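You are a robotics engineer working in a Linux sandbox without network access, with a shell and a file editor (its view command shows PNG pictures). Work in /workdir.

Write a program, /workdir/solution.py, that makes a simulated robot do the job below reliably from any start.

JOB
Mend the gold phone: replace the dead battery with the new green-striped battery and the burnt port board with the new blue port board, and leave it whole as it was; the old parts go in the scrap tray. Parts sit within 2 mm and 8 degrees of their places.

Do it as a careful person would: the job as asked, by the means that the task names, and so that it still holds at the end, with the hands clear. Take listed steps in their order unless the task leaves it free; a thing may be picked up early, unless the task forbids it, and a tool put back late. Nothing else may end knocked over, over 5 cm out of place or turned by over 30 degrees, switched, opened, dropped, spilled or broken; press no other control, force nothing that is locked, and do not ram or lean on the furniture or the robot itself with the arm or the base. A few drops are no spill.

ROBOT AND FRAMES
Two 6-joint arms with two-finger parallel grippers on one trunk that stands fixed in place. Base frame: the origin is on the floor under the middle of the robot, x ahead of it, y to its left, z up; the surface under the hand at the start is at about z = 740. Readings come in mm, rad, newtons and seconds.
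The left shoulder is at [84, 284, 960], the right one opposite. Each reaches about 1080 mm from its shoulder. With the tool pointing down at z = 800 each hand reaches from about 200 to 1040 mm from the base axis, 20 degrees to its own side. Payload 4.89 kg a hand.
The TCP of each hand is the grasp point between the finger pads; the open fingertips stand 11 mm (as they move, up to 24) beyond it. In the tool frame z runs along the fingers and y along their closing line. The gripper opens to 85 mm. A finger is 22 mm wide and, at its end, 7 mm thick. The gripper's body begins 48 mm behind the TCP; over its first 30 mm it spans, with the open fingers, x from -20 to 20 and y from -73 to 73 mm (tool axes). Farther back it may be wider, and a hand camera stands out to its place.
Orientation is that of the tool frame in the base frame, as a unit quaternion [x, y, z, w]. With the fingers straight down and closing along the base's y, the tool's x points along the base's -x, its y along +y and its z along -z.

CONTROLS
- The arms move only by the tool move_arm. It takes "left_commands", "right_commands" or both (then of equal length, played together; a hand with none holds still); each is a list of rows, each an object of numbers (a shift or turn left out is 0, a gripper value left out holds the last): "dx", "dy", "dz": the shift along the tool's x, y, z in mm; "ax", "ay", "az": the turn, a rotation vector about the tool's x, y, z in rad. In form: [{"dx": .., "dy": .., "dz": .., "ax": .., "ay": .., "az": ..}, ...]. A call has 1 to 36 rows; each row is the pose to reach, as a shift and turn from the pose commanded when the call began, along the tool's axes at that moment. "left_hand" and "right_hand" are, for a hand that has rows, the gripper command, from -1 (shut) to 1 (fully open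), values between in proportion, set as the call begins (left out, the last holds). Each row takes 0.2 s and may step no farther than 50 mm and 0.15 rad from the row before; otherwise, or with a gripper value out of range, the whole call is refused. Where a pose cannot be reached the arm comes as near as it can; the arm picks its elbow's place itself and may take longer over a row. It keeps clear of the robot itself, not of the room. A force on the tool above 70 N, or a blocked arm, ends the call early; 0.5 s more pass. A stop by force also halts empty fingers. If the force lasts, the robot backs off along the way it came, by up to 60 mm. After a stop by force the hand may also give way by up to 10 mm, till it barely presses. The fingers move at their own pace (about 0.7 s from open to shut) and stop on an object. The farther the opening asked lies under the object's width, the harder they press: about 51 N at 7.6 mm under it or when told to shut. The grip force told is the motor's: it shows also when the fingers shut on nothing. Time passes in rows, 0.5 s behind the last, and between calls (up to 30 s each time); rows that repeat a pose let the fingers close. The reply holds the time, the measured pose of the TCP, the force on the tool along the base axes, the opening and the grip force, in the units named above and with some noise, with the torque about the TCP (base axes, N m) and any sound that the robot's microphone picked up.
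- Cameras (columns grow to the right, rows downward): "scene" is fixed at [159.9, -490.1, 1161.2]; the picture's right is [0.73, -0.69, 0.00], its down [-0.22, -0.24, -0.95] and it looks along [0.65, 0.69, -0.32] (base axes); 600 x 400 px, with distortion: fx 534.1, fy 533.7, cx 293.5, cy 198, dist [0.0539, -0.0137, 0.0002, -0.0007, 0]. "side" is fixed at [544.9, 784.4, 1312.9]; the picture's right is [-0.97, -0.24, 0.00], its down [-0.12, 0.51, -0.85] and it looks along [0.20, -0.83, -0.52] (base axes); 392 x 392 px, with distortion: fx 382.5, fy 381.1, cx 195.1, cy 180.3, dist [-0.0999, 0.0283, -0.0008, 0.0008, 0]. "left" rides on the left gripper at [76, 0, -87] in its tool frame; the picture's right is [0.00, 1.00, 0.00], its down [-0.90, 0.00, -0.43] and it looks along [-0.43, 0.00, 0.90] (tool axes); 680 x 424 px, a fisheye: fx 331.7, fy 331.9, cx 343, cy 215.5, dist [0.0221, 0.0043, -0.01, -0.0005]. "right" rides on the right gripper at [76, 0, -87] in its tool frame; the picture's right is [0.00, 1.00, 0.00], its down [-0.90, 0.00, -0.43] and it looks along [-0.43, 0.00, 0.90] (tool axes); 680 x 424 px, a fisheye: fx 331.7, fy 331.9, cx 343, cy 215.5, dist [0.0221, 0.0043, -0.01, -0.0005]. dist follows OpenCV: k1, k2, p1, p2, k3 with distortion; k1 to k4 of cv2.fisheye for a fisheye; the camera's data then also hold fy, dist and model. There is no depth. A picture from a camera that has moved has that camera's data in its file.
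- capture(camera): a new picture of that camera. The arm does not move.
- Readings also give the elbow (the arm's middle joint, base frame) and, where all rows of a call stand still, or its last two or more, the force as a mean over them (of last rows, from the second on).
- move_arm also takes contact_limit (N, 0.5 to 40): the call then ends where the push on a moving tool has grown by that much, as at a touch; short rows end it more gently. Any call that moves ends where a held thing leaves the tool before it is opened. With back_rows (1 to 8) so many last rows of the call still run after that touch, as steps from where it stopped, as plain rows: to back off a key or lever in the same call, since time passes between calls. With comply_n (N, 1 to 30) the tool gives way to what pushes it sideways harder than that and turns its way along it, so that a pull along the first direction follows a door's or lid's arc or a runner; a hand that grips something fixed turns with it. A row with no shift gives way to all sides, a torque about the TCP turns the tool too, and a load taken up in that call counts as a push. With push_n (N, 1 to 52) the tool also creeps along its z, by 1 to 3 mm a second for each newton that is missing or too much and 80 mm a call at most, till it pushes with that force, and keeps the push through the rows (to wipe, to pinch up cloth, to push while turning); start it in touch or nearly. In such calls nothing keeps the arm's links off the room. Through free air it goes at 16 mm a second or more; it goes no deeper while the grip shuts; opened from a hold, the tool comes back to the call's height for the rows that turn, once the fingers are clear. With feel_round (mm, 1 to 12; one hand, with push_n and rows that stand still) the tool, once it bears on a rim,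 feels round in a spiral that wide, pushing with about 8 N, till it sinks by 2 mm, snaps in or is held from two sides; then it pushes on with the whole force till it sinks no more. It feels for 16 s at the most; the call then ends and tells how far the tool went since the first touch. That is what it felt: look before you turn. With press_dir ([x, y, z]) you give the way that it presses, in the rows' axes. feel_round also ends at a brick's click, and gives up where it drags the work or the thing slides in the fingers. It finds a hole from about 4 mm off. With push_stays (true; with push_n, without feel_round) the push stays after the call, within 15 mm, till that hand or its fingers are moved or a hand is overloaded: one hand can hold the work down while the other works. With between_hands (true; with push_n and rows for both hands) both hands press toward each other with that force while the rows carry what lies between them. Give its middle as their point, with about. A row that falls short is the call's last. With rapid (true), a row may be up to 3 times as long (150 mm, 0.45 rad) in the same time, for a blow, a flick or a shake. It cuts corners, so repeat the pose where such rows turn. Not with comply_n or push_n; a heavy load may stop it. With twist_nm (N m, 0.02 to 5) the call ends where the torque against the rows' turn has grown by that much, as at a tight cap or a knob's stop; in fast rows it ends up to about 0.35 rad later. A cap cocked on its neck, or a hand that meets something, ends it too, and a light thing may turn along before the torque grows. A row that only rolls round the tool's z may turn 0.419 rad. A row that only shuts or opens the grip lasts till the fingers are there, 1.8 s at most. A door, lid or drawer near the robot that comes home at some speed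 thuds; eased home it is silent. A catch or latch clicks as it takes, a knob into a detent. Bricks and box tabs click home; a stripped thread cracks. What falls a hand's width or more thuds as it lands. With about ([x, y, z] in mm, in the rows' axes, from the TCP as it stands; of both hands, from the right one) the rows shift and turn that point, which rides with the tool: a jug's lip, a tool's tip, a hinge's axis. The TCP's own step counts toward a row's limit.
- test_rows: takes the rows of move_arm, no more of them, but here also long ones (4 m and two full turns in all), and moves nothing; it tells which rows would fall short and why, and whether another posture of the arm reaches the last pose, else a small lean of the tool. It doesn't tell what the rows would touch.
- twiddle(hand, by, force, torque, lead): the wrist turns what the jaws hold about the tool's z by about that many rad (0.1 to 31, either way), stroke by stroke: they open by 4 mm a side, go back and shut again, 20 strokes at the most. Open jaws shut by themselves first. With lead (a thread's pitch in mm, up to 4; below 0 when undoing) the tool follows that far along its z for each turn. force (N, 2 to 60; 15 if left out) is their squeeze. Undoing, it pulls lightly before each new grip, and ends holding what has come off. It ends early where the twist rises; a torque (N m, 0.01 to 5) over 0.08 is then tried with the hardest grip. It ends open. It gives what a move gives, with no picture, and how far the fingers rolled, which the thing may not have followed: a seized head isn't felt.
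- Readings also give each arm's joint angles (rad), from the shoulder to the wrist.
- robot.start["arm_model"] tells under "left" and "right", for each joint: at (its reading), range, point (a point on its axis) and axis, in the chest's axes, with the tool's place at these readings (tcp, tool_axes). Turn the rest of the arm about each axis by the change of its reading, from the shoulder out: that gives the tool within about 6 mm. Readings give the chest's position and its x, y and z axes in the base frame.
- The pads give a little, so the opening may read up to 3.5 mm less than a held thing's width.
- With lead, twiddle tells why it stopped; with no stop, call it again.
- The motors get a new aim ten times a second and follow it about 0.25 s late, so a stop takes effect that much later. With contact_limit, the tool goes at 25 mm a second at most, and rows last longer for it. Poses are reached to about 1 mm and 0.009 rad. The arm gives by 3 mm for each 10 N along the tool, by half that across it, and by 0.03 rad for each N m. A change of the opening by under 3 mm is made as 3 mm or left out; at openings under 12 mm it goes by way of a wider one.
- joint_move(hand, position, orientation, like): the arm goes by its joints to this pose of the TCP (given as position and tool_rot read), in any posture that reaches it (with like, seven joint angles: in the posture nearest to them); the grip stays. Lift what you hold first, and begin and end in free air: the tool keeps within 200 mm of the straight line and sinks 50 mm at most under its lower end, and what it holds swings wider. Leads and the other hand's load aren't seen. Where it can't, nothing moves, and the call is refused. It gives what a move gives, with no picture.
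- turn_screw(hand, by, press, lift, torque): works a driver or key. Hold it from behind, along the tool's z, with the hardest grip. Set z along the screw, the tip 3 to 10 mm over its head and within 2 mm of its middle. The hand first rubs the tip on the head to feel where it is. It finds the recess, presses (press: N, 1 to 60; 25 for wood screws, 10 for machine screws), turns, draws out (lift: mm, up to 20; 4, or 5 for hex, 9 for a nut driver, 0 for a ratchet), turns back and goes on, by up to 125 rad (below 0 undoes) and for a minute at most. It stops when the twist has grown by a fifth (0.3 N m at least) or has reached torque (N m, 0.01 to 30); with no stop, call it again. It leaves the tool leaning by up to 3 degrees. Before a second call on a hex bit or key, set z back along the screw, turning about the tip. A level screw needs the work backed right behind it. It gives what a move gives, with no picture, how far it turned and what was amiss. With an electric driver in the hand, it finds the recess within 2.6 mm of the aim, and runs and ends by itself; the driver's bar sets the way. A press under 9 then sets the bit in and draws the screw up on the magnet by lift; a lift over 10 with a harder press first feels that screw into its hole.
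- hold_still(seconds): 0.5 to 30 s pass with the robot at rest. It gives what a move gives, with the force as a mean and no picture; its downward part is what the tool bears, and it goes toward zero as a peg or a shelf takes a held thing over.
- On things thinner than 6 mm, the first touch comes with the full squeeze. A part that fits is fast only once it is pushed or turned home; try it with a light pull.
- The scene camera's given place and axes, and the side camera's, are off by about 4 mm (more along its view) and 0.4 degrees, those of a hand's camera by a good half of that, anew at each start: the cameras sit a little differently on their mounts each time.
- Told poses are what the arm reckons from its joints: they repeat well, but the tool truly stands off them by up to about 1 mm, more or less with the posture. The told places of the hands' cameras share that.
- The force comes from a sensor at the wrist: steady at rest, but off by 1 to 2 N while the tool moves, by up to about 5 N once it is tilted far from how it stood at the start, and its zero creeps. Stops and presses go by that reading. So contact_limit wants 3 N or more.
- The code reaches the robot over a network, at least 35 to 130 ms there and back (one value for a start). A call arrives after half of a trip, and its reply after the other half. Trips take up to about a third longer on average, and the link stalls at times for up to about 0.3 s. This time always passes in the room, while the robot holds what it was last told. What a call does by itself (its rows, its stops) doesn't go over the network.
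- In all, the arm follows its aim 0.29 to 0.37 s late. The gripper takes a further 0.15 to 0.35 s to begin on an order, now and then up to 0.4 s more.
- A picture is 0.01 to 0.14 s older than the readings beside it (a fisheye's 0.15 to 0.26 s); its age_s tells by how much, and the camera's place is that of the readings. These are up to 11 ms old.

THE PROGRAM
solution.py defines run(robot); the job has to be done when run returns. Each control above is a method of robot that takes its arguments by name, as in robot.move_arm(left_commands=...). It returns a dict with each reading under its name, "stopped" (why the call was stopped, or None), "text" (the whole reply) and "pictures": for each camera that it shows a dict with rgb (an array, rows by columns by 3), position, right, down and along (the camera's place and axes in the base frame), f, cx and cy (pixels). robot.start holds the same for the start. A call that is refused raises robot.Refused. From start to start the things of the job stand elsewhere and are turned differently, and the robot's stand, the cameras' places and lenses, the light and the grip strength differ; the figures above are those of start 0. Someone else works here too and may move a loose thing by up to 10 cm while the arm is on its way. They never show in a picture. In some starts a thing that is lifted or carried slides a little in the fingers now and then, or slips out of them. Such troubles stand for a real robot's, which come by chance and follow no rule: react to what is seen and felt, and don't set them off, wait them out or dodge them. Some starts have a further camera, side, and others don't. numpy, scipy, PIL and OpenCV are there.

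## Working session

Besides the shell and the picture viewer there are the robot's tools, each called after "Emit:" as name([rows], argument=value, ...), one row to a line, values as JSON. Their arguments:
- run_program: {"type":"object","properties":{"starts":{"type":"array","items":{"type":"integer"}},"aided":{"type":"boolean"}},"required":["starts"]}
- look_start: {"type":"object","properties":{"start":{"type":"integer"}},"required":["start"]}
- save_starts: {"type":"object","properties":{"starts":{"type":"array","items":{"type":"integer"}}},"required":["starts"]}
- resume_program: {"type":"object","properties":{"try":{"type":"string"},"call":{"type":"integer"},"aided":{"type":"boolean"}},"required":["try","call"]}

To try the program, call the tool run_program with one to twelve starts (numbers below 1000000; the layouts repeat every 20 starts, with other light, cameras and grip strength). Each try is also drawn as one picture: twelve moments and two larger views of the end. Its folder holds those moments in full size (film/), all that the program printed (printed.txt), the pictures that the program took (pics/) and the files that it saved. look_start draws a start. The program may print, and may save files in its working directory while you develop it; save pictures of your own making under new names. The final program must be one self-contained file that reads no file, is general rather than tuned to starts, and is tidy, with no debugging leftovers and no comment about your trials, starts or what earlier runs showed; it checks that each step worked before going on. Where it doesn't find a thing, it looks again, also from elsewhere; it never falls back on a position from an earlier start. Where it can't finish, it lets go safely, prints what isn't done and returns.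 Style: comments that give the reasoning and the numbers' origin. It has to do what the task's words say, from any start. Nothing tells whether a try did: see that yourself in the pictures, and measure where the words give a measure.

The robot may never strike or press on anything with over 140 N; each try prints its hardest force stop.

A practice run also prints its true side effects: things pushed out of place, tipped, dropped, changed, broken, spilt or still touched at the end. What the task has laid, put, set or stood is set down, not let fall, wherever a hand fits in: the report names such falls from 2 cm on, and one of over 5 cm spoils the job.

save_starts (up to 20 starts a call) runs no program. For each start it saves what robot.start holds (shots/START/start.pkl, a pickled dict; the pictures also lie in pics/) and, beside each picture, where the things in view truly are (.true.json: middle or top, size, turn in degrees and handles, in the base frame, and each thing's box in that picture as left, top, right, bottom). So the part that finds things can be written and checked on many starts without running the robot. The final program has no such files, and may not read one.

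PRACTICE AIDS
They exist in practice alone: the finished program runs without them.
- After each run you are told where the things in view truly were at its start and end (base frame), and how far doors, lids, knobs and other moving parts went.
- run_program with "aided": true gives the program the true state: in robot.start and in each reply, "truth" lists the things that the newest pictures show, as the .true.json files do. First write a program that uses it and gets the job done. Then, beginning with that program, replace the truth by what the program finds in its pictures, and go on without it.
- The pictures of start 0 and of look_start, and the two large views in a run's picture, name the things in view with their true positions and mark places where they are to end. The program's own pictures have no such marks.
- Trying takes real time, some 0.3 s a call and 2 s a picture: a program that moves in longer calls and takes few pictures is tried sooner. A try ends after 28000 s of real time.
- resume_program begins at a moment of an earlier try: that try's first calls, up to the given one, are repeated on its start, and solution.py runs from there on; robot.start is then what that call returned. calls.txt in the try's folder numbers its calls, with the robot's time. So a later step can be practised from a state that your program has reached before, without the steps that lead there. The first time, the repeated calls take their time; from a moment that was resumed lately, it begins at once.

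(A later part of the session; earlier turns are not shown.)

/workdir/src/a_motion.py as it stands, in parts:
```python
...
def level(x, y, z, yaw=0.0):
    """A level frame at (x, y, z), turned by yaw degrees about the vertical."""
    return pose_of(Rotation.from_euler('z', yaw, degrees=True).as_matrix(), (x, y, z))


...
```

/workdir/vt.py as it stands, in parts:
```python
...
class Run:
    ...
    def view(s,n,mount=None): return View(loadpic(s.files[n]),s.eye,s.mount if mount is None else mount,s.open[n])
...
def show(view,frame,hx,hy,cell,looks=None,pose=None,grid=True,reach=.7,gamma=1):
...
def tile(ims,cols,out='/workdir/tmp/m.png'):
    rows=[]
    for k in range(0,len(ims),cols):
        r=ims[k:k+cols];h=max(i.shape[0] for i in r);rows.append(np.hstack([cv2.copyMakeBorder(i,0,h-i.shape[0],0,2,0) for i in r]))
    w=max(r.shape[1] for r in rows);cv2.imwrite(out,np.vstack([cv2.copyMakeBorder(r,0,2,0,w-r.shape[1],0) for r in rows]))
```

Emit:
run_program(starts=[0,2,4,5])

```text
start 0: the program crashed; ended at 810 s after 466 calls; force stops 0; side effects: none; picture: runs/028_start0/film.png
truly, at the start (base frame, mm): green-striped battery middle [670.0, 27.0, 755.0], turned -100.0 degrees; blue port board middle [650.0, -64.0, 755.0], turned -100.0 degrees; phone mid frame middle [739.0, 147.0, 765.0], turned -90.0 degrees; gold back shell middle [739.0, 147.0, 767.0], turned -90.0 degrees; scrap top [825.0, -62.0, 744.0], turned -112.0 degrees; rubber press pad middle [677.0, -382.0, 757.0], turned -90.0 degrees; ribbed rest middle [759.0, 347.0, 745.0], turned -90.0 degrees; new display middle [572.0, -382.0, 753.0], turned 180.0 degrees; display rest middle [622.0, -382.0, 746.0], turned -90.0 degrees; spares rest middle [658.0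, -19.0, 746.0], turned -100.0 degrees; yellow sim card middle [681.0, 575.0, 753.0], turned -90.0 degrees; coin motor middle [754.0, 567.0, 755.0], turned -90.0 degrees; scrap tray middle [825.0, -62.0, 752.0], turned -112.0 degrees; white torch module middle [754.0, 619.0, 755.0], turned -90.0 degrees; steel board shield middle [831.0, 575.0, 755.0], turned -90.0 degrees; ringer speaker middle [681.0, 647.0, 755.0], turned -90.0 degrees
truly, at the end (base frame, mm): green-striped battery middle [737.0, 147.0, 765.0], turned -90.0 degrees; blue port board middle [691.0, 147.0, 766.0], turned -90.0 degrees; steel buzzer motor middle [690.0, 134.0, 766.0], turned -90.0 degrees; phone mid frame middle [739.0, 147.0, 765.0], turned -90.0 degrees; orange ribbon bridge middle [474.0, 336.0, 742.0], turned -91.0 degrees; steel retainer middle [603.0, 339.0, 742.0], turned -90.0 degrees; black board guard middle [521.0, 148.0, 743.0], turned -90.0 degrees; loudspeaker unit middle [583.0, 147.0, 743.0], turned -90.0 degrees; gold back shell middle [543.0, 249.0, 744.0], turned -90.0 degrees; dead battery middle [818.0, -77.0, 746.0], turned -113.0 degrees; burnt port board middle [838.0, -20.0, 746.0], turned -25.0 degrees; scrap top [825.0, -62.0, 744.0], turned -112.0 degrees; ribbed rest middle [759.0, 347.0, 745.0], turned -90.0 degrees; yellow sim card middle [681.0, 575.0, 753.0], turned -90.0 degrees; new display middle [572.0, -382.0, 753.0], turned 180.0 degrees; red frame middle [637.0, -617.0, 756.0], turned 180.0 degrees
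the ribbon bridge is not where it was a moment ago; trying again
something keeps the fingers from the ribbon bridge; trying again
the fingers missed the ribbon bridge; trying again
the ribbon bridge is not where it was a moment ago; trying again
something keeps the fingers from the ribbon bridge; trying again
something keeps the fingers from the ribbon bridge; trying again
Traceback (most recent call last):
  File "solution.py", line 966, in run
    job.put_in(part, job.seats[part])
    ~~~~~~~~~~^^^^^^^^^^^^^^^^^^^^^^^
  File "solution.py", line 947, in put_in
    self.bring(part, put)
    ~~~~~~~~~~^^^^^^^^^^^
  File "solution.py", line 915, in bring
    raise Trouble(f'the {part.name} could not be put in its place')
<run_path>.Trouble: the ribbon bridge could not be put in its place

start 2: the program crashed; ended at 520 s after 274 calls; force stops 0; side effects: none; picture: runs/028_start2/film.png
truly, at the start (base frame, mm): green-striped battery middle [637.0, -14.0, 755.0], turned -106.0 degrees; blue port board middle [607.0, -102.0, 755.0], turned -106.0 degrees; phone mid frame middle [739.0, 147.0, 765.0], turned -90.0 degrees; gold back shell middle [739.0, 147.0, 767.0], turned -90.0 degrees; scrap top [819.0, -62.0, 744.0], turned -101.0 degrees; spares rest middle [619.0, -59.0, 746.0], turned -106.0 degrees; scrap tray middle [819.0, -62.0, 752.0], turned -101.0 degrees; new display middle [572.0, -382.0, 753.0], turned 180.0 degrees; rubber press pad middle [677.0, -382.0, 757.0], turned -90.0 degrees; display rest middle [622.0, -382.0, 746.0], turned -90.0 degrees; ribbed rest middle [759.0, 347.0, 745.0], turned -90.0 degrees; drip tray middle [807.0, -427.0, 749.0], turned -90.0 degrees
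truly, at the end (base frame, mm): green-striped battery middle [637.0, -14.0, 755.0], turned -106.0 degrees; blue port board middle [607.0, -102.0, 755.0], turned -106.0 degrees; steel buzzer motor middle [583.0, 178.0, 742.0], turned -90.0 degrees; phone mid frame middle [739.0, 147.0, 765.0], turned -90.0 degrees; orange ribbon bridge middle [517.0, 327.0, 742.0], turned -89.0 degrees; steel retainer middle [602.0, 342.0, 742.0], turned -90.0 degrees; black board guard middle [518.0, 147.0, 743.0], turned -90.0 degrees; loudspeaker unit middle [581.0, 121.0, 743.0], turned -90.0 degrees; gold back shell middle [543.0, 249.0, 744.0], turned -90.0 degrees; dead battery middle [816.0, -74.0, 746.0], turned -101.0 degrees; burnt port board middle [824.0, -16.0, 746.0], turned -12.0 degrees; scrap top [819.0, -62.0, 744.0], turned -101.0 degrees; ribbed rest middle [759.0, 347.0, 745.0], turned -90.0 degrees; coin motor middle [754.0, 567.0, 755.0], turned -90.0 degrees; steel board shield middle [831.0, 575.0, 755.0], turned -90.0 degrees; yellow sim card middle [681.0, 575.0, 753.0], turned -90.0 degrees
Traceback (most recent call last):
  File "solution.py", line 961, in run
    job.throw_out(OLD_BOARD, 46)
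    ~~~~~~~~~~~~~^^^^^^^^^^^^^^^
  File "solution.py", line 940, in throw_out
    self.bring(part, put)
    ~~~~~~~~~~^^^^^^^^^^^
  File "solution.py", line 911, in bring
    return put(spot)
  File "solution.py", line 938, in put
    self.scrap(tray, along)
    ~~~~~~~~~~^^^^^^^^^^^^^
  File "solution.py", line 848, in scrap
    if not self.in_tray(part):
           ~~~~~~~~~~~~^^^^^^
  File "solution.py", line 852, in in_tray
    inside = inverse(self.find(TRAY)) @ self.find(part)
                     ~~~~~~~~~^^^^^^
  File "solution.py", line 724, in find
    raise Trouble(f'the {part.name} is nowhere to be seen')
<run_path>.Trouble: the scrap tray is nowhere to be seen

start 4: the program ran to its end; ended at 1222 s after 794 calls; force stops 0; side effects: none; picture: runs/028_start4/film.png
truly, at the start (base frame, mm): green-striped battery middle [636.0, 24.0, 755.0], turned -68.0 degrees; blue port board middle [667.0, -64.0, 755.0], turned -68.0 degrees; phone mid frame middle [739.0, 147.0, 765.0], turned -90.0 degrees; gold back shell middle [739.0, 147.0, 767.0], turned -90.0 degrees; scrap top [815.0, 6.0, 744.0], turned -86.0 degrees; spares rest middle [650.0, -22.0, 746.0], turned -68.0 degrees; ribbed rest middle [759.0, 347.0, 745.0], turned -90.0 degrees; yellow sim card middle [681.0, 575.0, 753.0], turned -90.0 degrees; new display middle [572.0, -382.0, 753.0], turned 180.0 degrees; scrap tray middle [815.0, 6.0, 752.0], turned -86.0 degrees; display rest middle [622.0, -382.0, 746.0], turned -90.0 degrees; rubber press pad middle [677.0, -382.0, 757.0], turned -90.0 degrees; ringer speaker middle [681.0, 647.0, 755.0], turned -90.0 degrees
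truly, at the end (base frame, mm): green-striped battery middle [737.0, 147.0, 765.0], turned -90.0 degrees; blue port board middle [690.0, 147.0, 766.0], turned -90.0 degrees; phone mid frame middle [739.0, 147.0, 765.0], turned -90.0 degrees; gold back shell middle [739.0, 147.0, 767.0], turned -90.0 degrees; dead battery middle [815.0, -9.0, 746.0], turned -86.0 degrees; burnt port board middle [807.0, 52.0, 746.0], turned 4.0 degrees; scrap top [815.0, 6.0, 744.0], turned -86.0 degrees; new display middle [572.0, -382.0, 753.0], turned 180.0 degrees; ribbed rest middle [759.0, 347.0, 745.0], turned -90.0 degrees; red frame middle [637.0, -617.0, 756.0], turned 180.0 degrees; display rest middle [622.0, -382.0, 746.0], turned -90.0 degrees; rubber press pad middle [677.0, -382.0, 757.0], turned -90.0 degrees; yellow sim card middle [681.0, 575.0, 753.0], turned -90.0 degrees; spares rest middle [650.0, -22.0, 746.0], turned -68.0 degrees; drip tray middle [807.0, -427.0, 749.0], turned -90.0 degrees; ringer speaker middle [681.0, 647.0, 755.0], turned -90.0 degrees
the board guard does not drop into its seat; trying again
the board guard does not drop into its seat; trying again
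the board guard does not drop into its seat; trying again

start 5: the program ran to its end; ended at 1095 s after 621 calls; force stops 0; side effects: none; picture: runs/028_start5/film.png
truly, at the start (base frame, mm): green-striped battery middle [648.0, 76.0, 755.0], turned -94.0 degrees; blue port board middle [637.0, -17.0, 755.0], turned -94.0 degrees; phone mid frame middle [739.0, 247.0, 765.0], turned -90.0 degrees; gold back shell middle [739.0, 247.0, 767.0], turned -90.0 degrees; scrap top [782.0, 19.0, 744.0], turned -92.0 degrees; spares rest middle [640.0, 28.0, 746.0], turned -94.0 degrees; yellow sim card middle [681.0, 675.0, 753.0], turned -90.0 degrees; ribbed rest middle [759.0, 447.0, 745.0], turned -90.0 degrees; new display middle [572.0, -282.0, 753.0], turned 180.0 degrees; display rest middle [622.0, -282.0, 746.0], turned -90.0 degrees; coin motor middle [754.0, 667.0, 755.0], turned -90.0 degrees; rubber press pad middle [677.0, -282.0, 757.0], turned -90.0 degrees; ringer speaker middle [681.0, 747.0, 755.0], turned -90.0 degrees; scrap tray middle [782.0, 19.0, 752.0], turned -92.0 degrees; white torch module middle [754.0, 719.0, 755.0], turned -90.0 degrees; steel board shield middle [831.0, 675.0, 755.0], turned -90.0 degrees
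truly, at the end (base frame, mm): green-striped battery middle [737.0, 247.0, 765.0], turned -90.0 degrees; blue port board middle [690.0, 247.0, 766.0], turned -91.0 degrees; phone mid frame middle [739.0, 247.0, 765.0], turned -90.0 degrees; gold back shell middle [739.0, 247.0, 767.0], turned -90.0 degrees; dead battery middle [781.0, 4.0, 746.0], turned -92.0 degrees; burnt port board middle [780.0, 64.0, 746.0], turned -1.0 degrees; scrap top [782.0, 19.0, 744.0], turned -92.0 degrees; red frame middle [637.0, -517.0, 756.0], turned 180.0 degrees; ribbed rest middle [759.0, 447.0, 745.0], turned -90.0 degrees; new display middle [572.0, -282.0, 753.0], turned 180.0 degrees; spares rest middle [640.0, 28.0, 746.0], turned -94.0 degrees; display rest middle [622.0, -282.0, 746.0], turned -90.0 degrees; rubber press pad middle [677.0, -282.0, 757.0], turned -90.0 degrees; scrap tray middle [782.0, 19.0, 752.0], turned -92.0 degrees
something keeps the fingers from the ribbon bridge; trying again
the ribbon bridge is not where it was a moment ago; trying again
something keeps the fingers from the ribbon bridge; trying again
```

```bash
cd /workdir && ls runs/028_start4 | head; cat > lg.sh <<'EOF'
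#!/bin/bash
# lg.sh run from-pattern nth lines
f=/workdir/runs/$1/log.txt
n=$(grep -n -- "$2" $f | sed -n "${3:-1}p" | cut -d: -f1)
tail -n +$n $f | grep -v "^   cand\|gripfree\|^STATE" | cut -c1-${5:-150} | head -${4:-60}
EOF
chmod +x lg.sh; ./lg.sh 028_start4 "===== buzzer" 2 400 | grep -v "^PIC\|^find\|width"
```

```text
calls.txt
film
film.png
log.txt
pics
printed.txt
solution.py
===== buzzer motor
   lower [-0.25  0.36 -1.34] [ 0.16 -0.16 -0.17] [-0.9  0.1  0.9]
felt buzzer motor [588.44 183.65 744.3 ] over table seat -24.3 over bench 3.8
   FIT hover | buzzer motor | [ 0.28 -0.21  0.  ] 0.02 1.0 | at [588.44, 183.65, 744.3, -0.96]
   lower [-0.35 -0.02 -0.66] [ 0.16 -0.16  0.3 ] [-1.7 -0.7  0.6]
   FIT gripped | buzzer motor | [-0.    0.21  0.  ] -0.0 0.85 | at [588.39, 183.44, 744.3, -0.7]
   held [ 0.31 -0.   -0.32] [ 0. -0. -0.]
   pulled [] [-1.4  0.1  0.3] [-0.1 -0.1 10.7]
   FIT carried | buzzer motor | [-0.   -0.03  0.  ] -0.0 0.85 | at [688.64, 134.27, 780.65, 0.27]
   early 0.72
   lower [ 0.02 -0.03  0.96] [-0.   -0.16  0.11] [-2.1 -0.5  0.8]
   FIT placed | buzzer motor | [ 0.12 -0.17  2.94] 0.26 1 | at [688.81, 134.26, 768.5, -0.03]
   lower [-0.28 -0.34  0.1 ] [ 0.24 -0.24  0.19] [-2.  -0.6  1.9]
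   proud buzzer motor 0.1 []
===== green-striped battery
   lower [-0.22 -0.4   1.04] [ 0.02 -0.11 -0.02] [-1.   0.4  1.6]
felt green-striped battery [631.15  23.02 757.8 ] over table seat -10.2 over bench 17.3
   FIT hover | green-striped battery | [-0.11 -0.02  0.  ] -0.14 0.86 | at [631.15, 23.02, 757.8, 21.47]
   lower [-0.09  0.53  0.4 ] [-0.    0.   -0.36] [-1.4 -0.3  0.5]
   FIT gripped | green-striped battery | [ 0.4  0.  -0. ] 0.0 0.73 | at [630.88, 23.4, 757.8, 21.0]
   held [ 0.03 -0.   -0.14] [ 0. -0. -0.]
   pulled [] [-1.2 -0.5  0. ] [ 0.3 -0.6 10.4]
   FIT carried | green-striped battery | [-0.01  0.   -0.  ] 0.0 0.71 | at [732.35, 146.93, 780.48, -0.08]
   early 0.0
   lower [ 0.09  0.18 -0.36] [ 0.    0.   -0.08] [-1.3  0.1  1.1]
   FIT placed | green-striped battery | [-0.09  0.36 -0.99] 0.12 1 | at [731.61, 147.04, 767.9, -0.03]
   lower [-1.09 -0.32  0.2 ] [-0.11  0.11 -0.08] [-0.8 -0.2  0.9]
   proud green-striped battery 0.2 []
===== ribbon bridge
   lower [-0.21 -0.56  0.31] [-0.19 -0.27 -0.04] [-1.  -0.4  1. ]
felt ribbon bridge [516.09 330.59 744.2 ] over table seat -24.6 over bench 3.7
   FIT hover | ribbon bridge | [0.32 0.36 0.  ] 0.13 0.91 | at [516.09, 330.59, 744.2, -0.12]
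   lower [ 0.54 -0.31 -0.31] [0.09 0.05 0.07] [-1.7  0.3  1.1]
   FIT gripped | ribbon bridge | [-0.    0.04 -0.  ] -0.0 0.97 | at [517.12, 330.95, 744.2, 0.09]
   held [0.24 0.   0.45] [-0.  0.  0.]
   pulled [] [-1.2 -0.1  0.9] [-0.2  0.2  9.3]
   FIT carried | ribbon bridge | [0.   0.04 0.  ] -0.0 0.88 | at [731.45, 159.0, 781.1, 0.11]
   early 1.3
   lower [ 0.3  -0.2   1.24] [ 0.11 -0.02  0.19] [-1.4  0.1  2.1]
   pressed held [ 0.12 -0.38  0.33] [-0.8 -0.1  1.6] ['heard: snap']
   FIT placed | ribbon bridge | [-0.1  -0.11  0.08] 0.01 1 | at [731.32, 159.04, 768.8, -0.03]
   lower [0.11 0.08 0.1 ] [-0.08 -0.08 -0.13] [-1.  -0.2  1.9]
   proud ribbon bridge 0.1 ['heard: snap']
===== steel retainer
   lower [-0.2  -0.27 -0.53] [ 0.12  0.34 -0.01] [-0.9 -0.1  1.1]
felt steel retainer [600.03 342.18 744.9 ] over table seat -24.6 over bench 4.4
   FIT hover | steel retainer | [0.18 0.35 0.  ] -0.3 1.0 | at [600.03, 342.18, 744.9, -0.33]
   lower [ 0.24 -0.66 -1.06] [ 0.34 -0.23  0.06] [-1.4 -0.1  1.2]
   FIT gripped | steel retainer | [0.1 0.  0. ] 0.0 1.0 | at [600.21, 342.03, 744.9, -0.63]
   held [ 0.15  0.01 -0.69] [-0. -0. -0.]
   pulled [] [-0.6 -0.8  0.6] [-0.2  0.1  9.9]
   FIT carried | steel retainer | [0. 0. 0.] 0.0 1.0 | at [768.79, 147.3, 780.02, -0.08]
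   early 1.3
   lower [-0.44 -0.09  1.2 ] [-0.11 -0.34 -0.08] [-0.8 -0.5  2.1]
   pressed held [ 0.06 -0.41  0.95] [-1.2  0.   3.7] []
   FIT placed | steel retainer | [ 0.09 -0.08  1.72] -0.2 1 | at [768.81, 148.42, 769.6, -0.03]
   lower [ 0.41 -0.1   1.  ] [-0.23  0.23  0.26] [-0.9 -0.1  2. ]
   proud steel retainer 1.0 []
   press -0.2 [-3.7  0.8 11.6] ['heard: snap']
   lower [-0.69  0.2   0.  ] [ 0.23 -0.11  0.26] [-0.6 -0.6  2.3]
   proud steel retainer 0.0 ['heard: snap']
===== board guard
   lower [ 0.04  0.09 -1.11] [-0.23 -0.23  0.3 ] [-1.3 -0.6  1.6]
felt board guard [516.39 147.08 745.9 ] over table seat -24.75 over bench 5.4
   FIT hover | board guard | [0.26 0.15 0.  ] 0.23 0.88 | at [516.39, 147.08, 745.9, 0.39]
   lower [-0.13  0.05 -0.6 ] [-0.    0.46  0.06] [-0.5 -0.9  1.2]
   FIT gripped | board guard | [-0.18  0.    0.  ] 0.0 0.79 | at [516.65, 147.29, 745.9, 0.71]
   held [-0.05 -0.   -0.44] [ 0. -0. -0.]
   pulled [] [-1.2 -1.3  0.5] [-0.   0.   9.6]
   FIT carried | board guard | [0.01 0.   0.  ] 0.0 0.74 | at [782.53, 146.51, 780.44, -0.31]
   early 1.3
   lower [-0.54  0.11  2.34] [-0.   -0.34  0.26] [-0.4  0.   1.3]
   lower [-0.54 -0.29  3.04] [-0.11 -0.11  0.14] [-1.6 -0.1  1.7]
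   lower [ 0.36 -0.09  2.74] [-0.11 -0.23 -0.31] [ 0.3 -0.6  1.1]
   lower [-0.14 -0.69  3.34] [-0.11 -0.11  0.14] [-1.  -0.9  0.6]
   lower [-0.04  0.21  3.44] [-0.11 -0.11  0.14] [-2.   0.1  1.4]
   lower [-0.14  0.01  4.44] [0.   0.   0.03] [-0.8 -0.5  1.5]
   lower [ 0.26 -0.39  4.24] [0.   0.   0.03] [-1.1 -0.7  1.5]
   lower [ 0.06 -0.29  3.44] [0.   0.   0.03] [-1.4 -0.1  2.6]
   lower [-0.44 -0.39  4.24] [0.   0.   0.03] [-1.3 -0.1  1.4]
!! the board guard does not drop into its seat; trying again
   lower [0.06 0.31 0.14] [-0.11  0.    0.03] [-1.3 -0.2  1.7]
   lower [-0.27 -0.73 -0.39] [ 0.57  0.11 -0.03] [-0.8 -0.3  1.2]
felt board guard [592.09 345.7  745.6 ] over table seat -25.05 over bench 5.1
   FIT hover | board guard | [0.08 0.27 0.  ] -0.19 0.83 | at [592.09, 345.7, 745.6, -0.09]
   lower [-0.35  0.61  0.  ] [-0.23 -0.11  0.16] [-1.3  0.   1.2]
   FIT gripped | board guard | [0.12 0.   0.  ] 0.0 0.77 | at [592.18, 346.41, 745.6, -0.12]
   held [-0.51  0.    0.1 ] [ 0.  0. -0.]
   pulled [] [-1.1 -0.3  0.8] [-0.  -0.3  9.5]
   FIT carried | board guard | [-0.  0.  0.] 0.0 0.76 | at [782.15, 147.01, 782.32, -0.09]
   early 1.3
   lower [ 0.12 -0.29  2.4 ] [-0.11  0.11 -0.08] [-0.9 -0.3  2.3]
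   lower [-0.28  0.61  3.4 ] [-0.11  0.11 -0.08] [-1.4 -0.4  0.8]
   lower [ 0.62 -0.29  2.3 ] [-0.11  0.11 -0.08] [0.  0.3 2.1]
   lower [ 0.22 -0.59  3.1 ] [-0.11  0.11 -0.08] [-1.1 -0.5  1. ]
   lower [-0.18  0.61  2.8 ] [-0.11  0.11 -0.08] [-0.6 -0.7  1.9]
   lower [-0.08 -0.39  3.8 ] [ 0.34 -0.23 -0.08] [-1.4  0.   1.1]
   lower [ 0.32 -0.19  3.7 ] [-0.11  0.11 -0.08] [-0.5 -0.7  1.7]
   lower [1.02 0.81 2.7 ] [ 0.    0.   -0.08] [0.8 1.7 1.9]
   lower [-0.08  0.51  3.6 ] [-0.   -0.11 -0.08] [-0.6 -0.2  1.1]
!! the board guard does not drop into its seat; trying again
   lower [ 0.02  0.27 -0.3 ] [ 0.11 -0.    0.49] [-0.6  0.1  1.8]
   lower [-0.05  0.04 -0.61] [-0.23  0.11 -0.01] [-1.2 -0.2  1.5]
felt board guard [516.57 147.53 745.5 ] over table seat -25.15 over bench 5.0
   FIT hover | board guard | [ 0.29 -0.04 -0.  ] -0.37 0.83 | at [516.57, 147.53, 745.5, 0.35]
   lower [-0.74 -0.04  0.7 ] [ 0.34 -0.12  0.36] [-0.7  0.   1.1]
   FIT gripped | board guard | [0.16 0.   0.  ] 0.0 0.97 | at [516.86, 147.49, 745.5, 0.3]
   held [-0.73  0.   -0.2 ] [0. 0. 0.]
   pulled [] [-1.2  0.1  1. ] [ 0.8 -0.5 10.3]
   FIT carried | board guard | [0.05 0.   0.  ] 0.0 0.81 | at [781.73, 147.95, 783.75, 0.31]
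   early 1.3
   lower [-0.56 -0.39  2.8 ] [-0.23  0.11  0.26] [-0.7 -0.7  1.7]
   lower [-0.36 -0.69  2.7 ] [0.11 0.46 0.26] [-0.7 -0.7  2.3]
   lower [ 0.94 -0.09  2.2 ] [-0.23  0.11  0.26] [ 0.5 -0.1  1.2]
   lower [ 0.44 -0.39  3.6 ] [-0.11  0.    0.14] [-1.1 -0.3  1.7]
   lower [0.44 0.51 2.8 ] [0.23 0.46 0.14] [-1.  -0.2  2. ]
   lower [ 0.24 -0.09  4.1 ] [-0.11  0.    0.14] [-0.9 -0.6  1.7]
   lower [-0.06  0.11  4.1 ] [-0.    0.    0.14] [-0.9  0.2  1.9]
   lower [ 0.54 -0.19  3.6 ] [-0.    0.    0.14] [0.  0.  2.3]
   lower [ 0.24 -0.29  4.  ] [ 0.    0.11 -0.31] [-1.4  0.1  1.1]
!! the board guard does not drop into its seat; trying again
   lower [-0.06  0.01 -0.4 ] [ 0.23 -0.34  0.14] [-0.7  0.5  0.7]
   lower [-0.15  0.02 -0.58] [-0.23 -0.34 -0.11] [-0.9 -0.3  1.3]
felt board guard [591.41 345.29 746.1 ] over table seat -24.55 over bench 5.6
   FIT hover | board guard | [ 1.25  0.09 -0.  ] -0.35 0.81 | at [591.41, 345.29, 746.1, 0.45]
   lower [ 0.06 -0.01  0.59] [-0.   -0.    0.13] [-0.8  0.3  1.8]
   FIT gripped | board guard | [0.12 0.   0.  ] 0.0 0.84 | at [592.67, 345.74, 746.11, 0.19]
   held [-0.07 -0.    0.5 ] [ 0. -0. -0.]
   pulled [] [-0.9 -0.7  0.6] [-0.1 -0.4  9.1]
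   FIT carried | board guard | [ 0.01 -0.    0.  ] 0.0 0.83 | at [781.77, 146.89, 782.82, -0.26]
   early 1.3
   lower [-0.32  0.41  1.4 ] [-0.23 -0.46 -0.31] [-0.9  0.   1.8]
   pressed held [-0.12 -0.43  2.  ] [-2.  -0.4  3.3] []
   FIT placed | board guard | [-0.43 -0.05  1.51] -0.48 1 | at [782.61, 147.01, 770.5, -0.03]
   lower [-0.09 -0.59  1.4 ] [-0.11 -0.11  0.14] [-1.2 -0.1  1.7]
   proud board guard 1.4 []
   press 1.0 [-4.3  1.4 12.7] []
   press -0.1 [-6.4  2.8 17.7] ['heard: snap']
   lower [0.31 0.61 0.  ] [ 0.34 -0.34  0.14] [-1.3  0.4  1.1]
   proud board guard 0.0 ['heard: snap']
===== loudspeaker
   lower [-0.59  0.27 -0.98] [ 0.11 -0.23 -0.23] [-0.6 -0.5  1.9]
felt loudspeaker [578.87 129.5  745.8 ] over table seat -24.85 over bench 5.3
   FIT hover | loudspeaker | [ 0.07 -0.01  0.  ] 0.11 0.92 | at [578.87, 129.5, 745.8, 0.12]
   lower [ 0.05  0.69 -0.26] [-0.   -0.23 -0.34] [-0.5 -0.3  1.1]
   FIT gripped | loudspeaker | [0.02 0.   0.  ] 0.0 0.79 | at [578.94, 130.06, 745.8, -0.09]
   held [ 0.48  0.   -0.29] [ 0. -0.  0.]
   pulled [] [-1.2  0.2  0.7] [-0.4  0.1  8.8]
   FIT carried | loudspeaker | [-0.01  0.    0.  ] 0.0 0.79 | at [688.9, 147.35, 781.46, -0.09]
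   early 1.3
   lower [-0.17 -0.54  1.13] [ 0.23  0.23 -0.08] [-1.1  0.3  2.3]
   pressed held [-0.04 -0.07 -0.07] [-0.5  0.1  1.7] ['heard: snap']
   FIT placed | loudspeaker | [0.21 0.04 1.27] 0.2 1 | at [688.61, 147.06, 770.4, -0.03]
   lower [ 0.21 -0.14  0.1 ] [ 0.11 -0.34 -0.08] [-1.1 -0.2  2. ]
   proud loudspeaker 0.1 ['heard: snap']
===== gold back shell
   lower [-0.64  0.26  0.22] [ 0.11  0.23 -0.04] [-1.3  0.   0.8]
felt gold back shell [540.16 252.3  748.6 ] over table seat -23.2 over bench 8.1
   FIT hover | gold back shell | [ 0.21 -0.04 -0.  ] -0.03 0.91 | at [540.16, 252.3, 748.6, 0.04]
   lower [-0.25 -0.22  0.2 ] [-0.23 -0.11 -0.01] [-1.2 -0.1  1. ]
   FIT gripped | gold back shell | [ 0.09  0.   -0.  ] 0.0 0.77 | at [540.37, 252.19, 748.6, 0.04]
   held [ 0.08 -0.01  0.87] [ 0. -0. -0.]
   pulled [] [-0.5  0.4  0.9] [-0.2 -0.3  8.8]
   FIT carried | gold back shell | [0.01 0.   0.  ] 0.0 0.77 | at [737.64, 147.54, 785.66, 0.03]
   early 1.3
   lower [ 0.43 -0.22  0.73] [-0.34  0.23  0.03] [-1.4  0.2  1.7]
   pressed held [ 0.33 -0.27  0.73] [-1.6  0.5  2.1] []
   FIT placed | gold back shell | [0.14 0.02 0.97] 0.06 1 | at [737.61, 147.03, 771.8, -0.03]
   lower [0.41 0.18 1.1 ] [-0.34 -0.23  0.03] [-0.7  0.3  2.1]
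   proud gold back shell 1.1 []
   press 0.7 [-4.1  1.3 13.9] []
   press 0.6 [-5.9  1.8 20.2] []
   press 0.6 [-7.2  2.1 24.4] []
   press 0.5 [-8.9  2.6 30.5] []
   press 0.2 [-10.1   3.   36.6] []
   press -0.9 [-11.8   3.8  41. ] ['heard: snap']
   lower [ 0.11  0.18 -0.1 ] [0.   0.23 0.03] [-0.3 -0.2  1.5]
   proud gold back shell -0.1 ['heard: snap']
```

View /workdir/runs/028_start4/film.png

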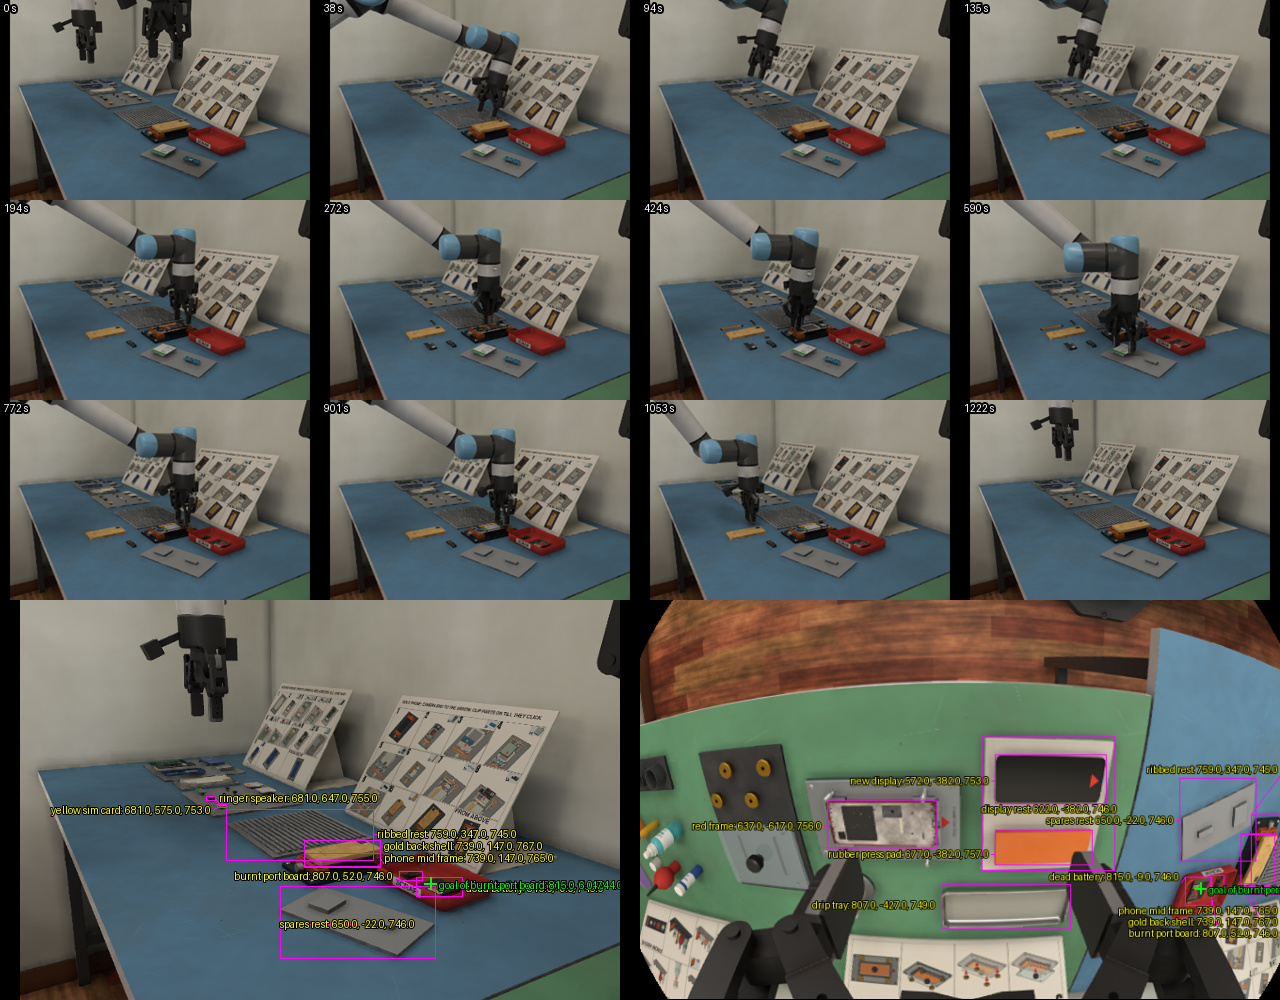

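```bash
cd /workdir && grep -n "^PIC\|=====\|FIT placed\|FIT carried" runs/028_start4/log.txt | cut -c1-100 | awk '/=====/{print} /PIC/{p=$0} /FIT/{print p, $0}' | cut -c1-150 | tail -32; grep -A6 "===== board guard\|===== steel ret" runs/028_start4/log.txt | grep "PIC\|====" | head
```

```text
120:===== steel retainer
138:===== ribbon bridge
156:===== dead battery
186:===== buzzer motor
206:===== burnt port board
236:===== blue port board
253:PIC 59 8.7 [682.4 149.4 803.9] 490.6 254:   FIT carried | blue port board | [ 0.    0.15 -0.  ] -0.0 0.28 | at [687.64, 147.54, 782.0, -0
258:PIC 60 85.2 [688.8 105.3 797.2] 501.0 261:   FIT placed | blue port board | [0.36 0.51 0.61] -0.13 1 | at [688.81, 147.06, 768.3, -0.03]
264:===== buzzer motor
281:PIC 65 13.9 [688.8 130.4 801. ] 544.1 282:   FIT carried | buzzer motor | [-0.   -0.03  0.  ] -0.0 0.85 | at [688.64, 134.27, 780.65, 0.27
286:PIC 66 84.9 [688.6  92.6 796.9] 554.2 290:   FIT placed | buzzer motor | [ 0.12 -0.17  2.94] 0.26 1 | at [688.81, 134.26, 768.5, -0.03]
293:===== green-striped battery
310:PIC 71 48.0 [734.3 146.6 797.8] 594.6 311:   FIT carried | green-striped battery | [-0.01  0.   -0.  ] 0.0 0.71 | at [732.35, 146.93, 780.
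315:PIC 72 85.2 [773.3 147.  797.4] 605.9 318:   FIT placed | green-striped battery | [-0.09  0.36 -0.99] 0.12 1 | at [731.61, 147.04, 767.9, 
321:===== ribbon bridge
338:PIC 77 80.9 [731.6 163.7 792.1] 647.7 339:   FIT carried | ribbon bridge | [0.   0.04 0.  ] -0.0 0.88 | at [731.45, 159.0, 781.1, 0.11]
344:PIC 78 85.2 [731.2 117.4 797.8] 661.6 347:   FIT placed | ribbon bridge | [-0.1  -0.11  0.08] 0.01 1 | at [731.32, 159.04, 768.8, -0.03]
350:===== steel retainer
367:PIC 83 45.0 [776.3 146.9 797.4] 704.6 368:   FIT carried | steel retainer | [0. 0. 0.] 0.0 1.0 | at [768.79, 147.3, 780.02, -0.08]
373:PIC 84 84.9 [769.1 189.2 796.8] 720.5 376:   FIT placed | steel retainer | [ 0.09 -0.08  1.72] -0.2 1 | at [768.81, 148.42, 769.6, -0.03]
382:===== board guard
399:PIC 89 48.0 [782.6 146.3 796.7] 772.4 400:   FIT carried | board guard | [0.01 0.   0.  ] 0.0 0.74 | at [782.53, 146.51, 780.44, -0.31]
429:PIC 94 48.0 [781.7 147.  798.9] 865.7 430:   FIT carried | board guard | [-0.  0.  0.] 0.0 0.76 | at [782.15, 147.01, 782.32, -0.09]
459:PIC 99 48.0 [781.2 148.1 799.9] 959.8 460:   FIT carried | board guard | [0.05 0.   0.  ] 0.0 0.81 | at [781.73, 147.95, 783.75, 0.31]
489:PIC 104 48.0 [781.6 146.7 799.9] 1056.1 490:   FIT carried | board guard | [ 0.01 -0.    0.  ] 0.0 0.83 | at [781.77, 146.89, 782.82, -0.26]
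495:PIC 105 84.9 [783. 188. 797.] 1072.0 498:   FIT placed | board guard | [-0.43 -0.05  1.51] -0.48 1 | at [782.61, 147.01, 770.5, -0.03]
505:===== loudspeaker
522:PIC 110 45.9 [689.5 147.2 798.3] 1123.6 523:   FIT carried | loudspeaker | [-0.01  0.    0.  ] 0.0 0.79 | at [688.9, 147.35, 781.46, -0.09]
528:PIC 111 85.2 [730.1 146.4 797.4] 1137.7 531:   FIT placed | loudspeaker | [0.21 0.04 1.27] 0.2 1 | at [688.61, 147.06, 770.4, -0.03]
534:===== gold back shell
551:PIC 116 58.0 [737.7 147.2 798.5] 1179.1 552:   FIT carried | gold back shell | [0.01 0.   0.  ] 0.0 0.77 | at [737.64, 147.54, 785.66, 0.03]
557:PIC 117 85.2 [779.8 146.9 797.3] 1192.7 560:   FIT placed | gold back shell | [0.14 0.02 0.97] 0.06 1 | at [737.61, 147.03, 771.8, -0.03]
===== board guard
PIC 25 85.2 [597.9 296.7 933.3] 174.1
PIC 26 85.2 [783.1 188.3 798.4] 178.6
===== steel retainer
PIC 29 84.9 [600.2 296.2 932.4] 216.8
PIC 30 84.9 [768.9 189.1 796.9] 221.4
===== steel retainer
PIC 79 85.2 [599.  296.6 932.9] 676.2
PIC 80 85.2 [640.8 340.9 797.5] 679.0
===== board guard
```

```bash
cd /workdir && cat > n11.py <<'EOF'
from vt import *
r=Run('028_start4')
F=r.phone@level(42,0,-2)
ims=[show(r.view(n),F,24,33,0.11,gamma=.6) for n in (26,30,84,105)]
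tile(ims,2)
EOF
python n11.py
```

```text
(no output)
```

View /workdir/tmp/m.png

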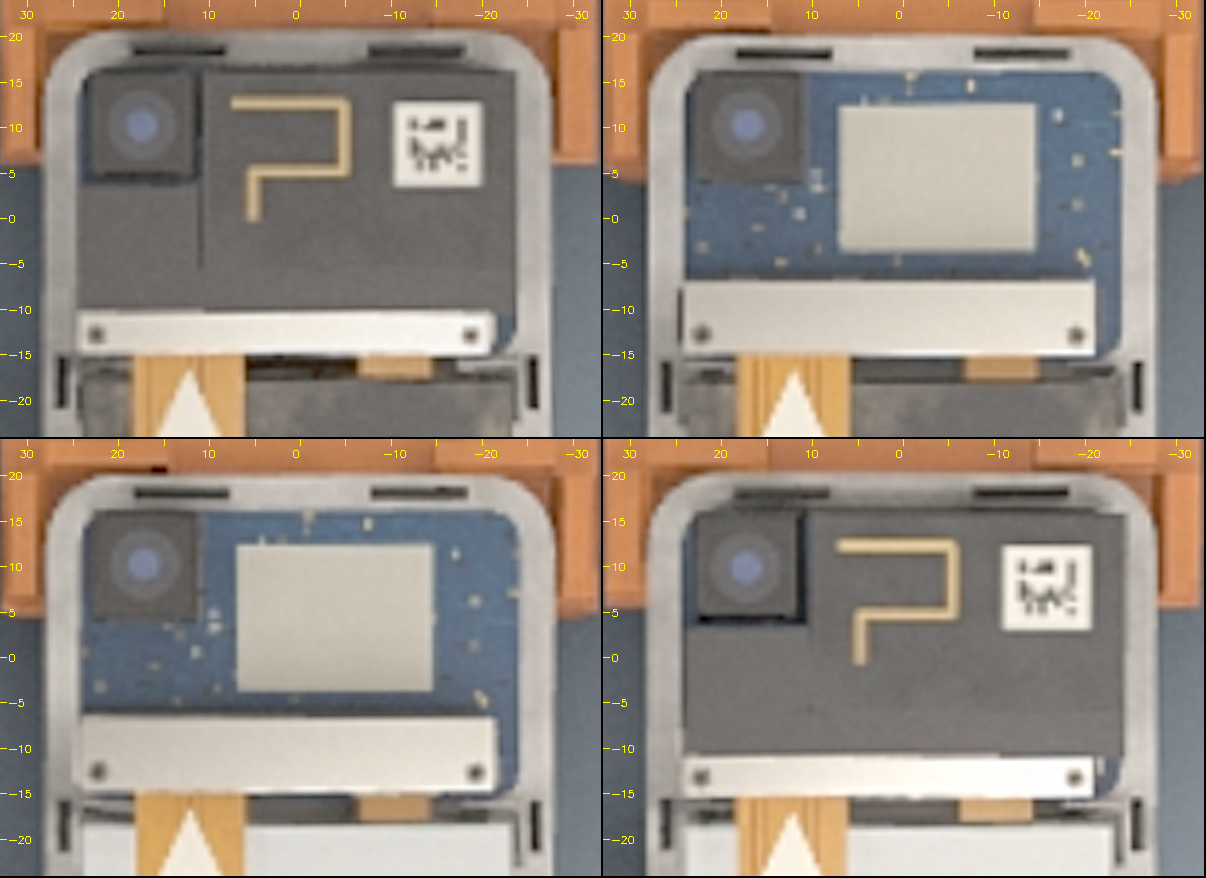

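```bash
cd /workdir && ./lg.sh 028_start0 "===== ribbon" 2 70 | grep -v "^find"; ./lg.sh 028_start5 "===== ribbon" 2 40 | grep -v "^find"; tail -32 runs/028_start2/log.txt | cut -c1-120
```

```text
===== ribbon bridge
PIC 73 84.8 [602.4 297.8 932.8] 642.2
PIC 74 84.8 [518.7 282.6 798.4] 646.8
   lower [ 0.21 -0.6   0.06] [ 0.21 -0.    0.08] [-0.5  0.   0.4]
felt ribbon bridge [519.01 323.58 743.9 ] over table seat -24.5 over bench 3.8
PIC 75 84.8 [519.  328.7 764. ] 660.2
   FIT hover | ribbon bridge | [ 0.15 -0.63  0.  ] 0.37 0.15 | at [519.01, 323.58, 743.9, -0.24]
!! the ribbon bridge is not where it was a moment ago; trying again
PIC 76 84.8 [600.8 298.2 932.7] 666.1
PIC 77 84.8 [519.2 282.  797.5] 670.7
   lower [ 0.07 -0.16  0.51] [0.04 0.16 0.17] [-0.5  0.5  0.6]
felt ribbon bridge [515.56 326.54 744.  ] over table seat -24.4 over bench 3.9
PIC 78 84.8 [515.1 331.5 764.1] 684.2
   FIT hover | ribbon bridge | [0.06 0.95 0.  ] -0.14 0.35 | at [515.56, 326.54, 744.0, -0.49]
   lower [-0.02 -0.68  1.85] [-0.17  0.26 -0.1 ] [-0.9  0.3  0.6]
!! something keeps the fingers from the ribbon bridge; trying again
PIC 79 84.8 [601.9 297.2 931.9] 694.9
PIC 80 84.8 [515.4 285.1 797.5] 699.6
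   lower [-0.33 -0.78  0.55] [ 0.12 -0.08  0.18] [-0.9  0.3  0.2]
felt ribbon bridge [507.46 327.86 743.9 ] over table seat -24.5 over bench 3.8
PIC 81 85.2 [507.2 333.1 763.9] 712.7
   FIT hover | ribbon bridge | [-0.74  1.49  0.  ] -0.33 0.52 | at [507.46, 327.86, 743.9, -1.16]
   lower [-0.5  -0.45  1.25] [-0.16  0.2   0.01] [-1.4  0.1  2.1]
    mv 719.9 [506.8 334.5 754.3] -> [509.8, 331.9, 769.1] F [-1.3  0.3 14.6] w 7.6 {'left_hand': -1.0} stopped in row 3 (left hand): the held thing le
   width 7.6
!! the fingers missed the ribbon bridge; trying again
PIC 82 85.2 [600.7 297.5 928.7] 728.8
PIC 83 85.2 [505.9 286.4 794.9] 733.7
PIC 84 85.2 [492.1 288.9 796.4] 738.5
   lower [-1.13 -0.04  0.79] [-0.12 -0.    0.01] [-1.3  0.4  2.3]
felt ribbon bridge [492.16 330.12 743.9 ] over table seat -24.5 over bench 3.8
PIC 85 85.2 [492.4 335.3 764.1] 751.1
   FIT hover | ribbon bridge | [-0.32  0.72  0.  ] 1.27 0.07 | at [492.16, 330.12, 743.9, 0.15]
!! the ribbon bridge is not where it was a moment ago; trying again
PIC 86 85.2 [601.7 296.8 931.6] 757.0
PIC 87 85.2 [492.7 288.1 797.2] 761.6
   lower [-0.27  0.21  0.57] [-0.28 -0.   -0.17] [-0.5  0.   1.1]
felt ribbon bridge [481.29 332.87 744.  ] over table seat -24.4 over bench 3.9
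PIC 88 85.2 [481.5 338.1 764. ] 775.1
   FIT hover | ribbon bridge | [-0.74  1.31  0.  ] -0.01 0.55 | at [481.29, 332.87, 744.0, -0.48]
   lower [-0.33 -0.18  1.65] [-0.01  0.1  -0.27] [-1.5  0.2  0.1]
!! something keeps the fingers from the ribbon bridge; trying again
PIC 89 85.2 [602.  297.6 932.4] 785.9
PIC 90 85.2 [481.2 291.5 797.5] 790.5
   lower [0.29 0.27 0.26] [-0.04 -0.08 -0.02] [-0.5  0.2  1.1]
felt ribbon bridge [476.64 334.41 744.  ] over table seat -24.4 over bench 3.9
PIC 91 85.2 [476.8 340.  764.1] 803.8
   FIT hover | ribbon bridge | [ 1.35  1.28 -0.  ] -0.02 0.51 | at [476.64, 334.41, 744.0, -0.63]
   lower [-0.88  0.13  1.45] [-0.01  0.14 -0.43] [-0.9 -0.1 -0.1]
!! something keeps the fingers from the ribbon bridge; trying again
===== ribbon bridge
PIC 73 85.1 [600.2 397.3 932.3] 682.0
PIC 74 85.1 [517.6 381.  797.6] 686.8
   lower [-0.42 -0.41  0.14] [ 0.06  0.03 -0.3 ] [-0.8 -0.1  1.1]
felt ribbon bridge [517.52 422.68 745.2 ] over table seat -25.2 over bench 3.1
PIC 75 85.1 [517.7 427.3 765.5] 700.3
   FIT hover | ribbon bridge | [ 0.73  0.96 -0.  ] 0.24 0.52 | at [517.52, 422.68, 745.2, -0.03]
   lower [ 0.31 -0.68  1.84] [ 0.01 -0.17  0.12] [-0.2  0.7  1.9]
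!! something keeps the fingers from the ribbon bridge; trying again
PIC 76 85.1 [600.7 398.8 932.4] 711.7
PIC 77 85.1 [518.  381.2 797.3] 716.5
   lower [-0.4  -0.4  -0.44] [ 0.06 -0.13 -0.1 ] [-0.9 -0.5  1.3]
felt ribbon bridge [521.79 423.97 745.3 ] over table seat -25.1 over bench 3.2
PIC 78 85.1 [521.9 429.1 765.7] 730.9
   FIT hover | ribbon bridge | [-0.77  0.79 -0.  ] -1.36 0.1 | at [521.79, 423.97, 745.3, 0.26]
!! the ribbon bridge is not where it was a moment ago; trying again
PIC 79 85.1 [601.1 398.8 932.2] 736.9
PIC 80 85.1 [521.9 382.4 797.6] 741.7
   lower [-0.29 -0.14 -0.04] [0.06 0.03 0.05] [-0.3  0.2  0.8]
felt ribbon bridge [529.98 426.41 745.3 ] over table seat -25.1 over bench 3.2
PIC 81 85.1 [529.6 431.4 765.3] 755.9
   FIT hover | ribbon bridge | [-0.46  1.51  0.  ] -0.05 0.5 | at [529.98, 426.41, 745.3, 0.84]
   lower [ 0.8  -0.05  1.83] [-0.23  0.    0.05] [-0.9  1.1  1.8]
!! something keeps the fingers from the ribbon bridge; trying again
PIC 82 85.1 [601.1 398.3 932. ] 767.4
PIC 83 85.1 [530.7 384.6 797.1] 772.2
   lower [0.19 0.2  0.07] [0.22 0.2  0.5 ] [-0.5  0.   1.1]
felt ribbon bridge [533.   428.47 745.3 ] over table seat -25.1 over bench 3.2
PIC 84 85.1 [533.2 434.  765.1] 786.2
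   FIT hover | ribbon bridge | [-1.22  1.72  0.  ] -0.36 0.94 | at [533.0, 428.47, 745.3, 0.96]
   lower [-0.06 -0.01 -0.57] [ 0.09 -0.11 -0.1 ] [-1.   0.9  0.6]
   width 80.9
PIC 85 80.9 [531.9 434.9 756.7] 793.9
   FIT gripped | ribbon bridge | [-0.    0.01 -0.  ] -0.0 0.95 | at [531.6, 430.17, 745.3, 0.47]
   held [0.15 0.   0.94] [-0. -0.  0.]
   pulled [] [-0.8  0.8  0.3] [ 0.2 -0.2  8.2]
   cand 0.1 0.41 1.0 [812.6 -55.4 775. ] 18.4
   cand 0.1 0.41 1.0 [812.6 -55.4 775. ] -161.6
PIC 56 85.2 [800.4 -12.9 972.6] 469.6
   cand 0.89 0.39 1.0 [819.2 -61.6 767. ] -11.5
   cand 0.83 0.39 1.0 [819.3 -61.6 766.5] -11.7
   cand 0.83 0.39 1.0 [819.3 -61.6 766.5] 168.3
   cand 0.85 0.39 1.0 [819.2 -61.5 767. ] -11.5
   cand 0.85 0.39 1.0 [819.2 -61.5 767. ] 168.5
   cand 0.45 0.39 1.0 [820.3 -59.6 776.3] -11.2
   cand 0.45 0.39 1.0 [820.3 -59.6 776.3] 168.8
PIC 57 85.2 [793.1 -13.4 972.2] 487.6
   cand 0.87 0.39 1.0 [819.4 -61.6 767.8] 168.5
   cand 0.85 0.39 1.0 [819.4 -61.6 767.3] -11.8
   cand 0.85 0.39 1.0 [819.4 -61.6 767.3] 168.2
   cand 0.86 0.39 1.0 [819.4 -61.6 767.8] -11.5
   cand 0.86 0.39 1.0 [819.4 -61.6 767.8] 168.5
   cand 0.52 0.39 1.0 [820.5 -59.5 777.1] -11.5
   cand 0.52 0.39 1.0 [820.5 -59.5 777.1] 168.5
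PIC 58 85.2 [581.8 299.5 972.2] 507.7
   cand 0.17 0.01 1.0 [685.5 346.3 775.5] 4.1
   cand 0.17 0.01 1.0 [685.5 346.3 775.5] -175.9
   cand 0.21 0.01 1.0 [707.9 262.8 772.6] 90.7
   cand 0.21 0.01 1.0 [707.9 262.8 772.6] -89.3
PIC 59 85.2 [581.4 -20.1 972.3] 513.2
PIC 60 85.2 [760.4 442.  972.2] 519.8
   cand 0.12 0.01 1.0 [760.2 401.6 777.9] -10.4
   cand 0.29 0.02 1.0 [727.5 568.  771.5] 90.2
   cand 0.29 0.02 1.0 [727.5 568.  771.5] -89.8
   cand 0.58 0.01 1.0 [804.8 318.5 772. ] 179.9
   cand 0.58 0.01 1.0 [804.8 318.5 772. ] -0.1
   cand 0.72 0.01 1.0 [785.2 298.2 771.7] -90.2
   cand 0.72 0.01 1.0 [785.2 298.2 771.7] 89.8
```

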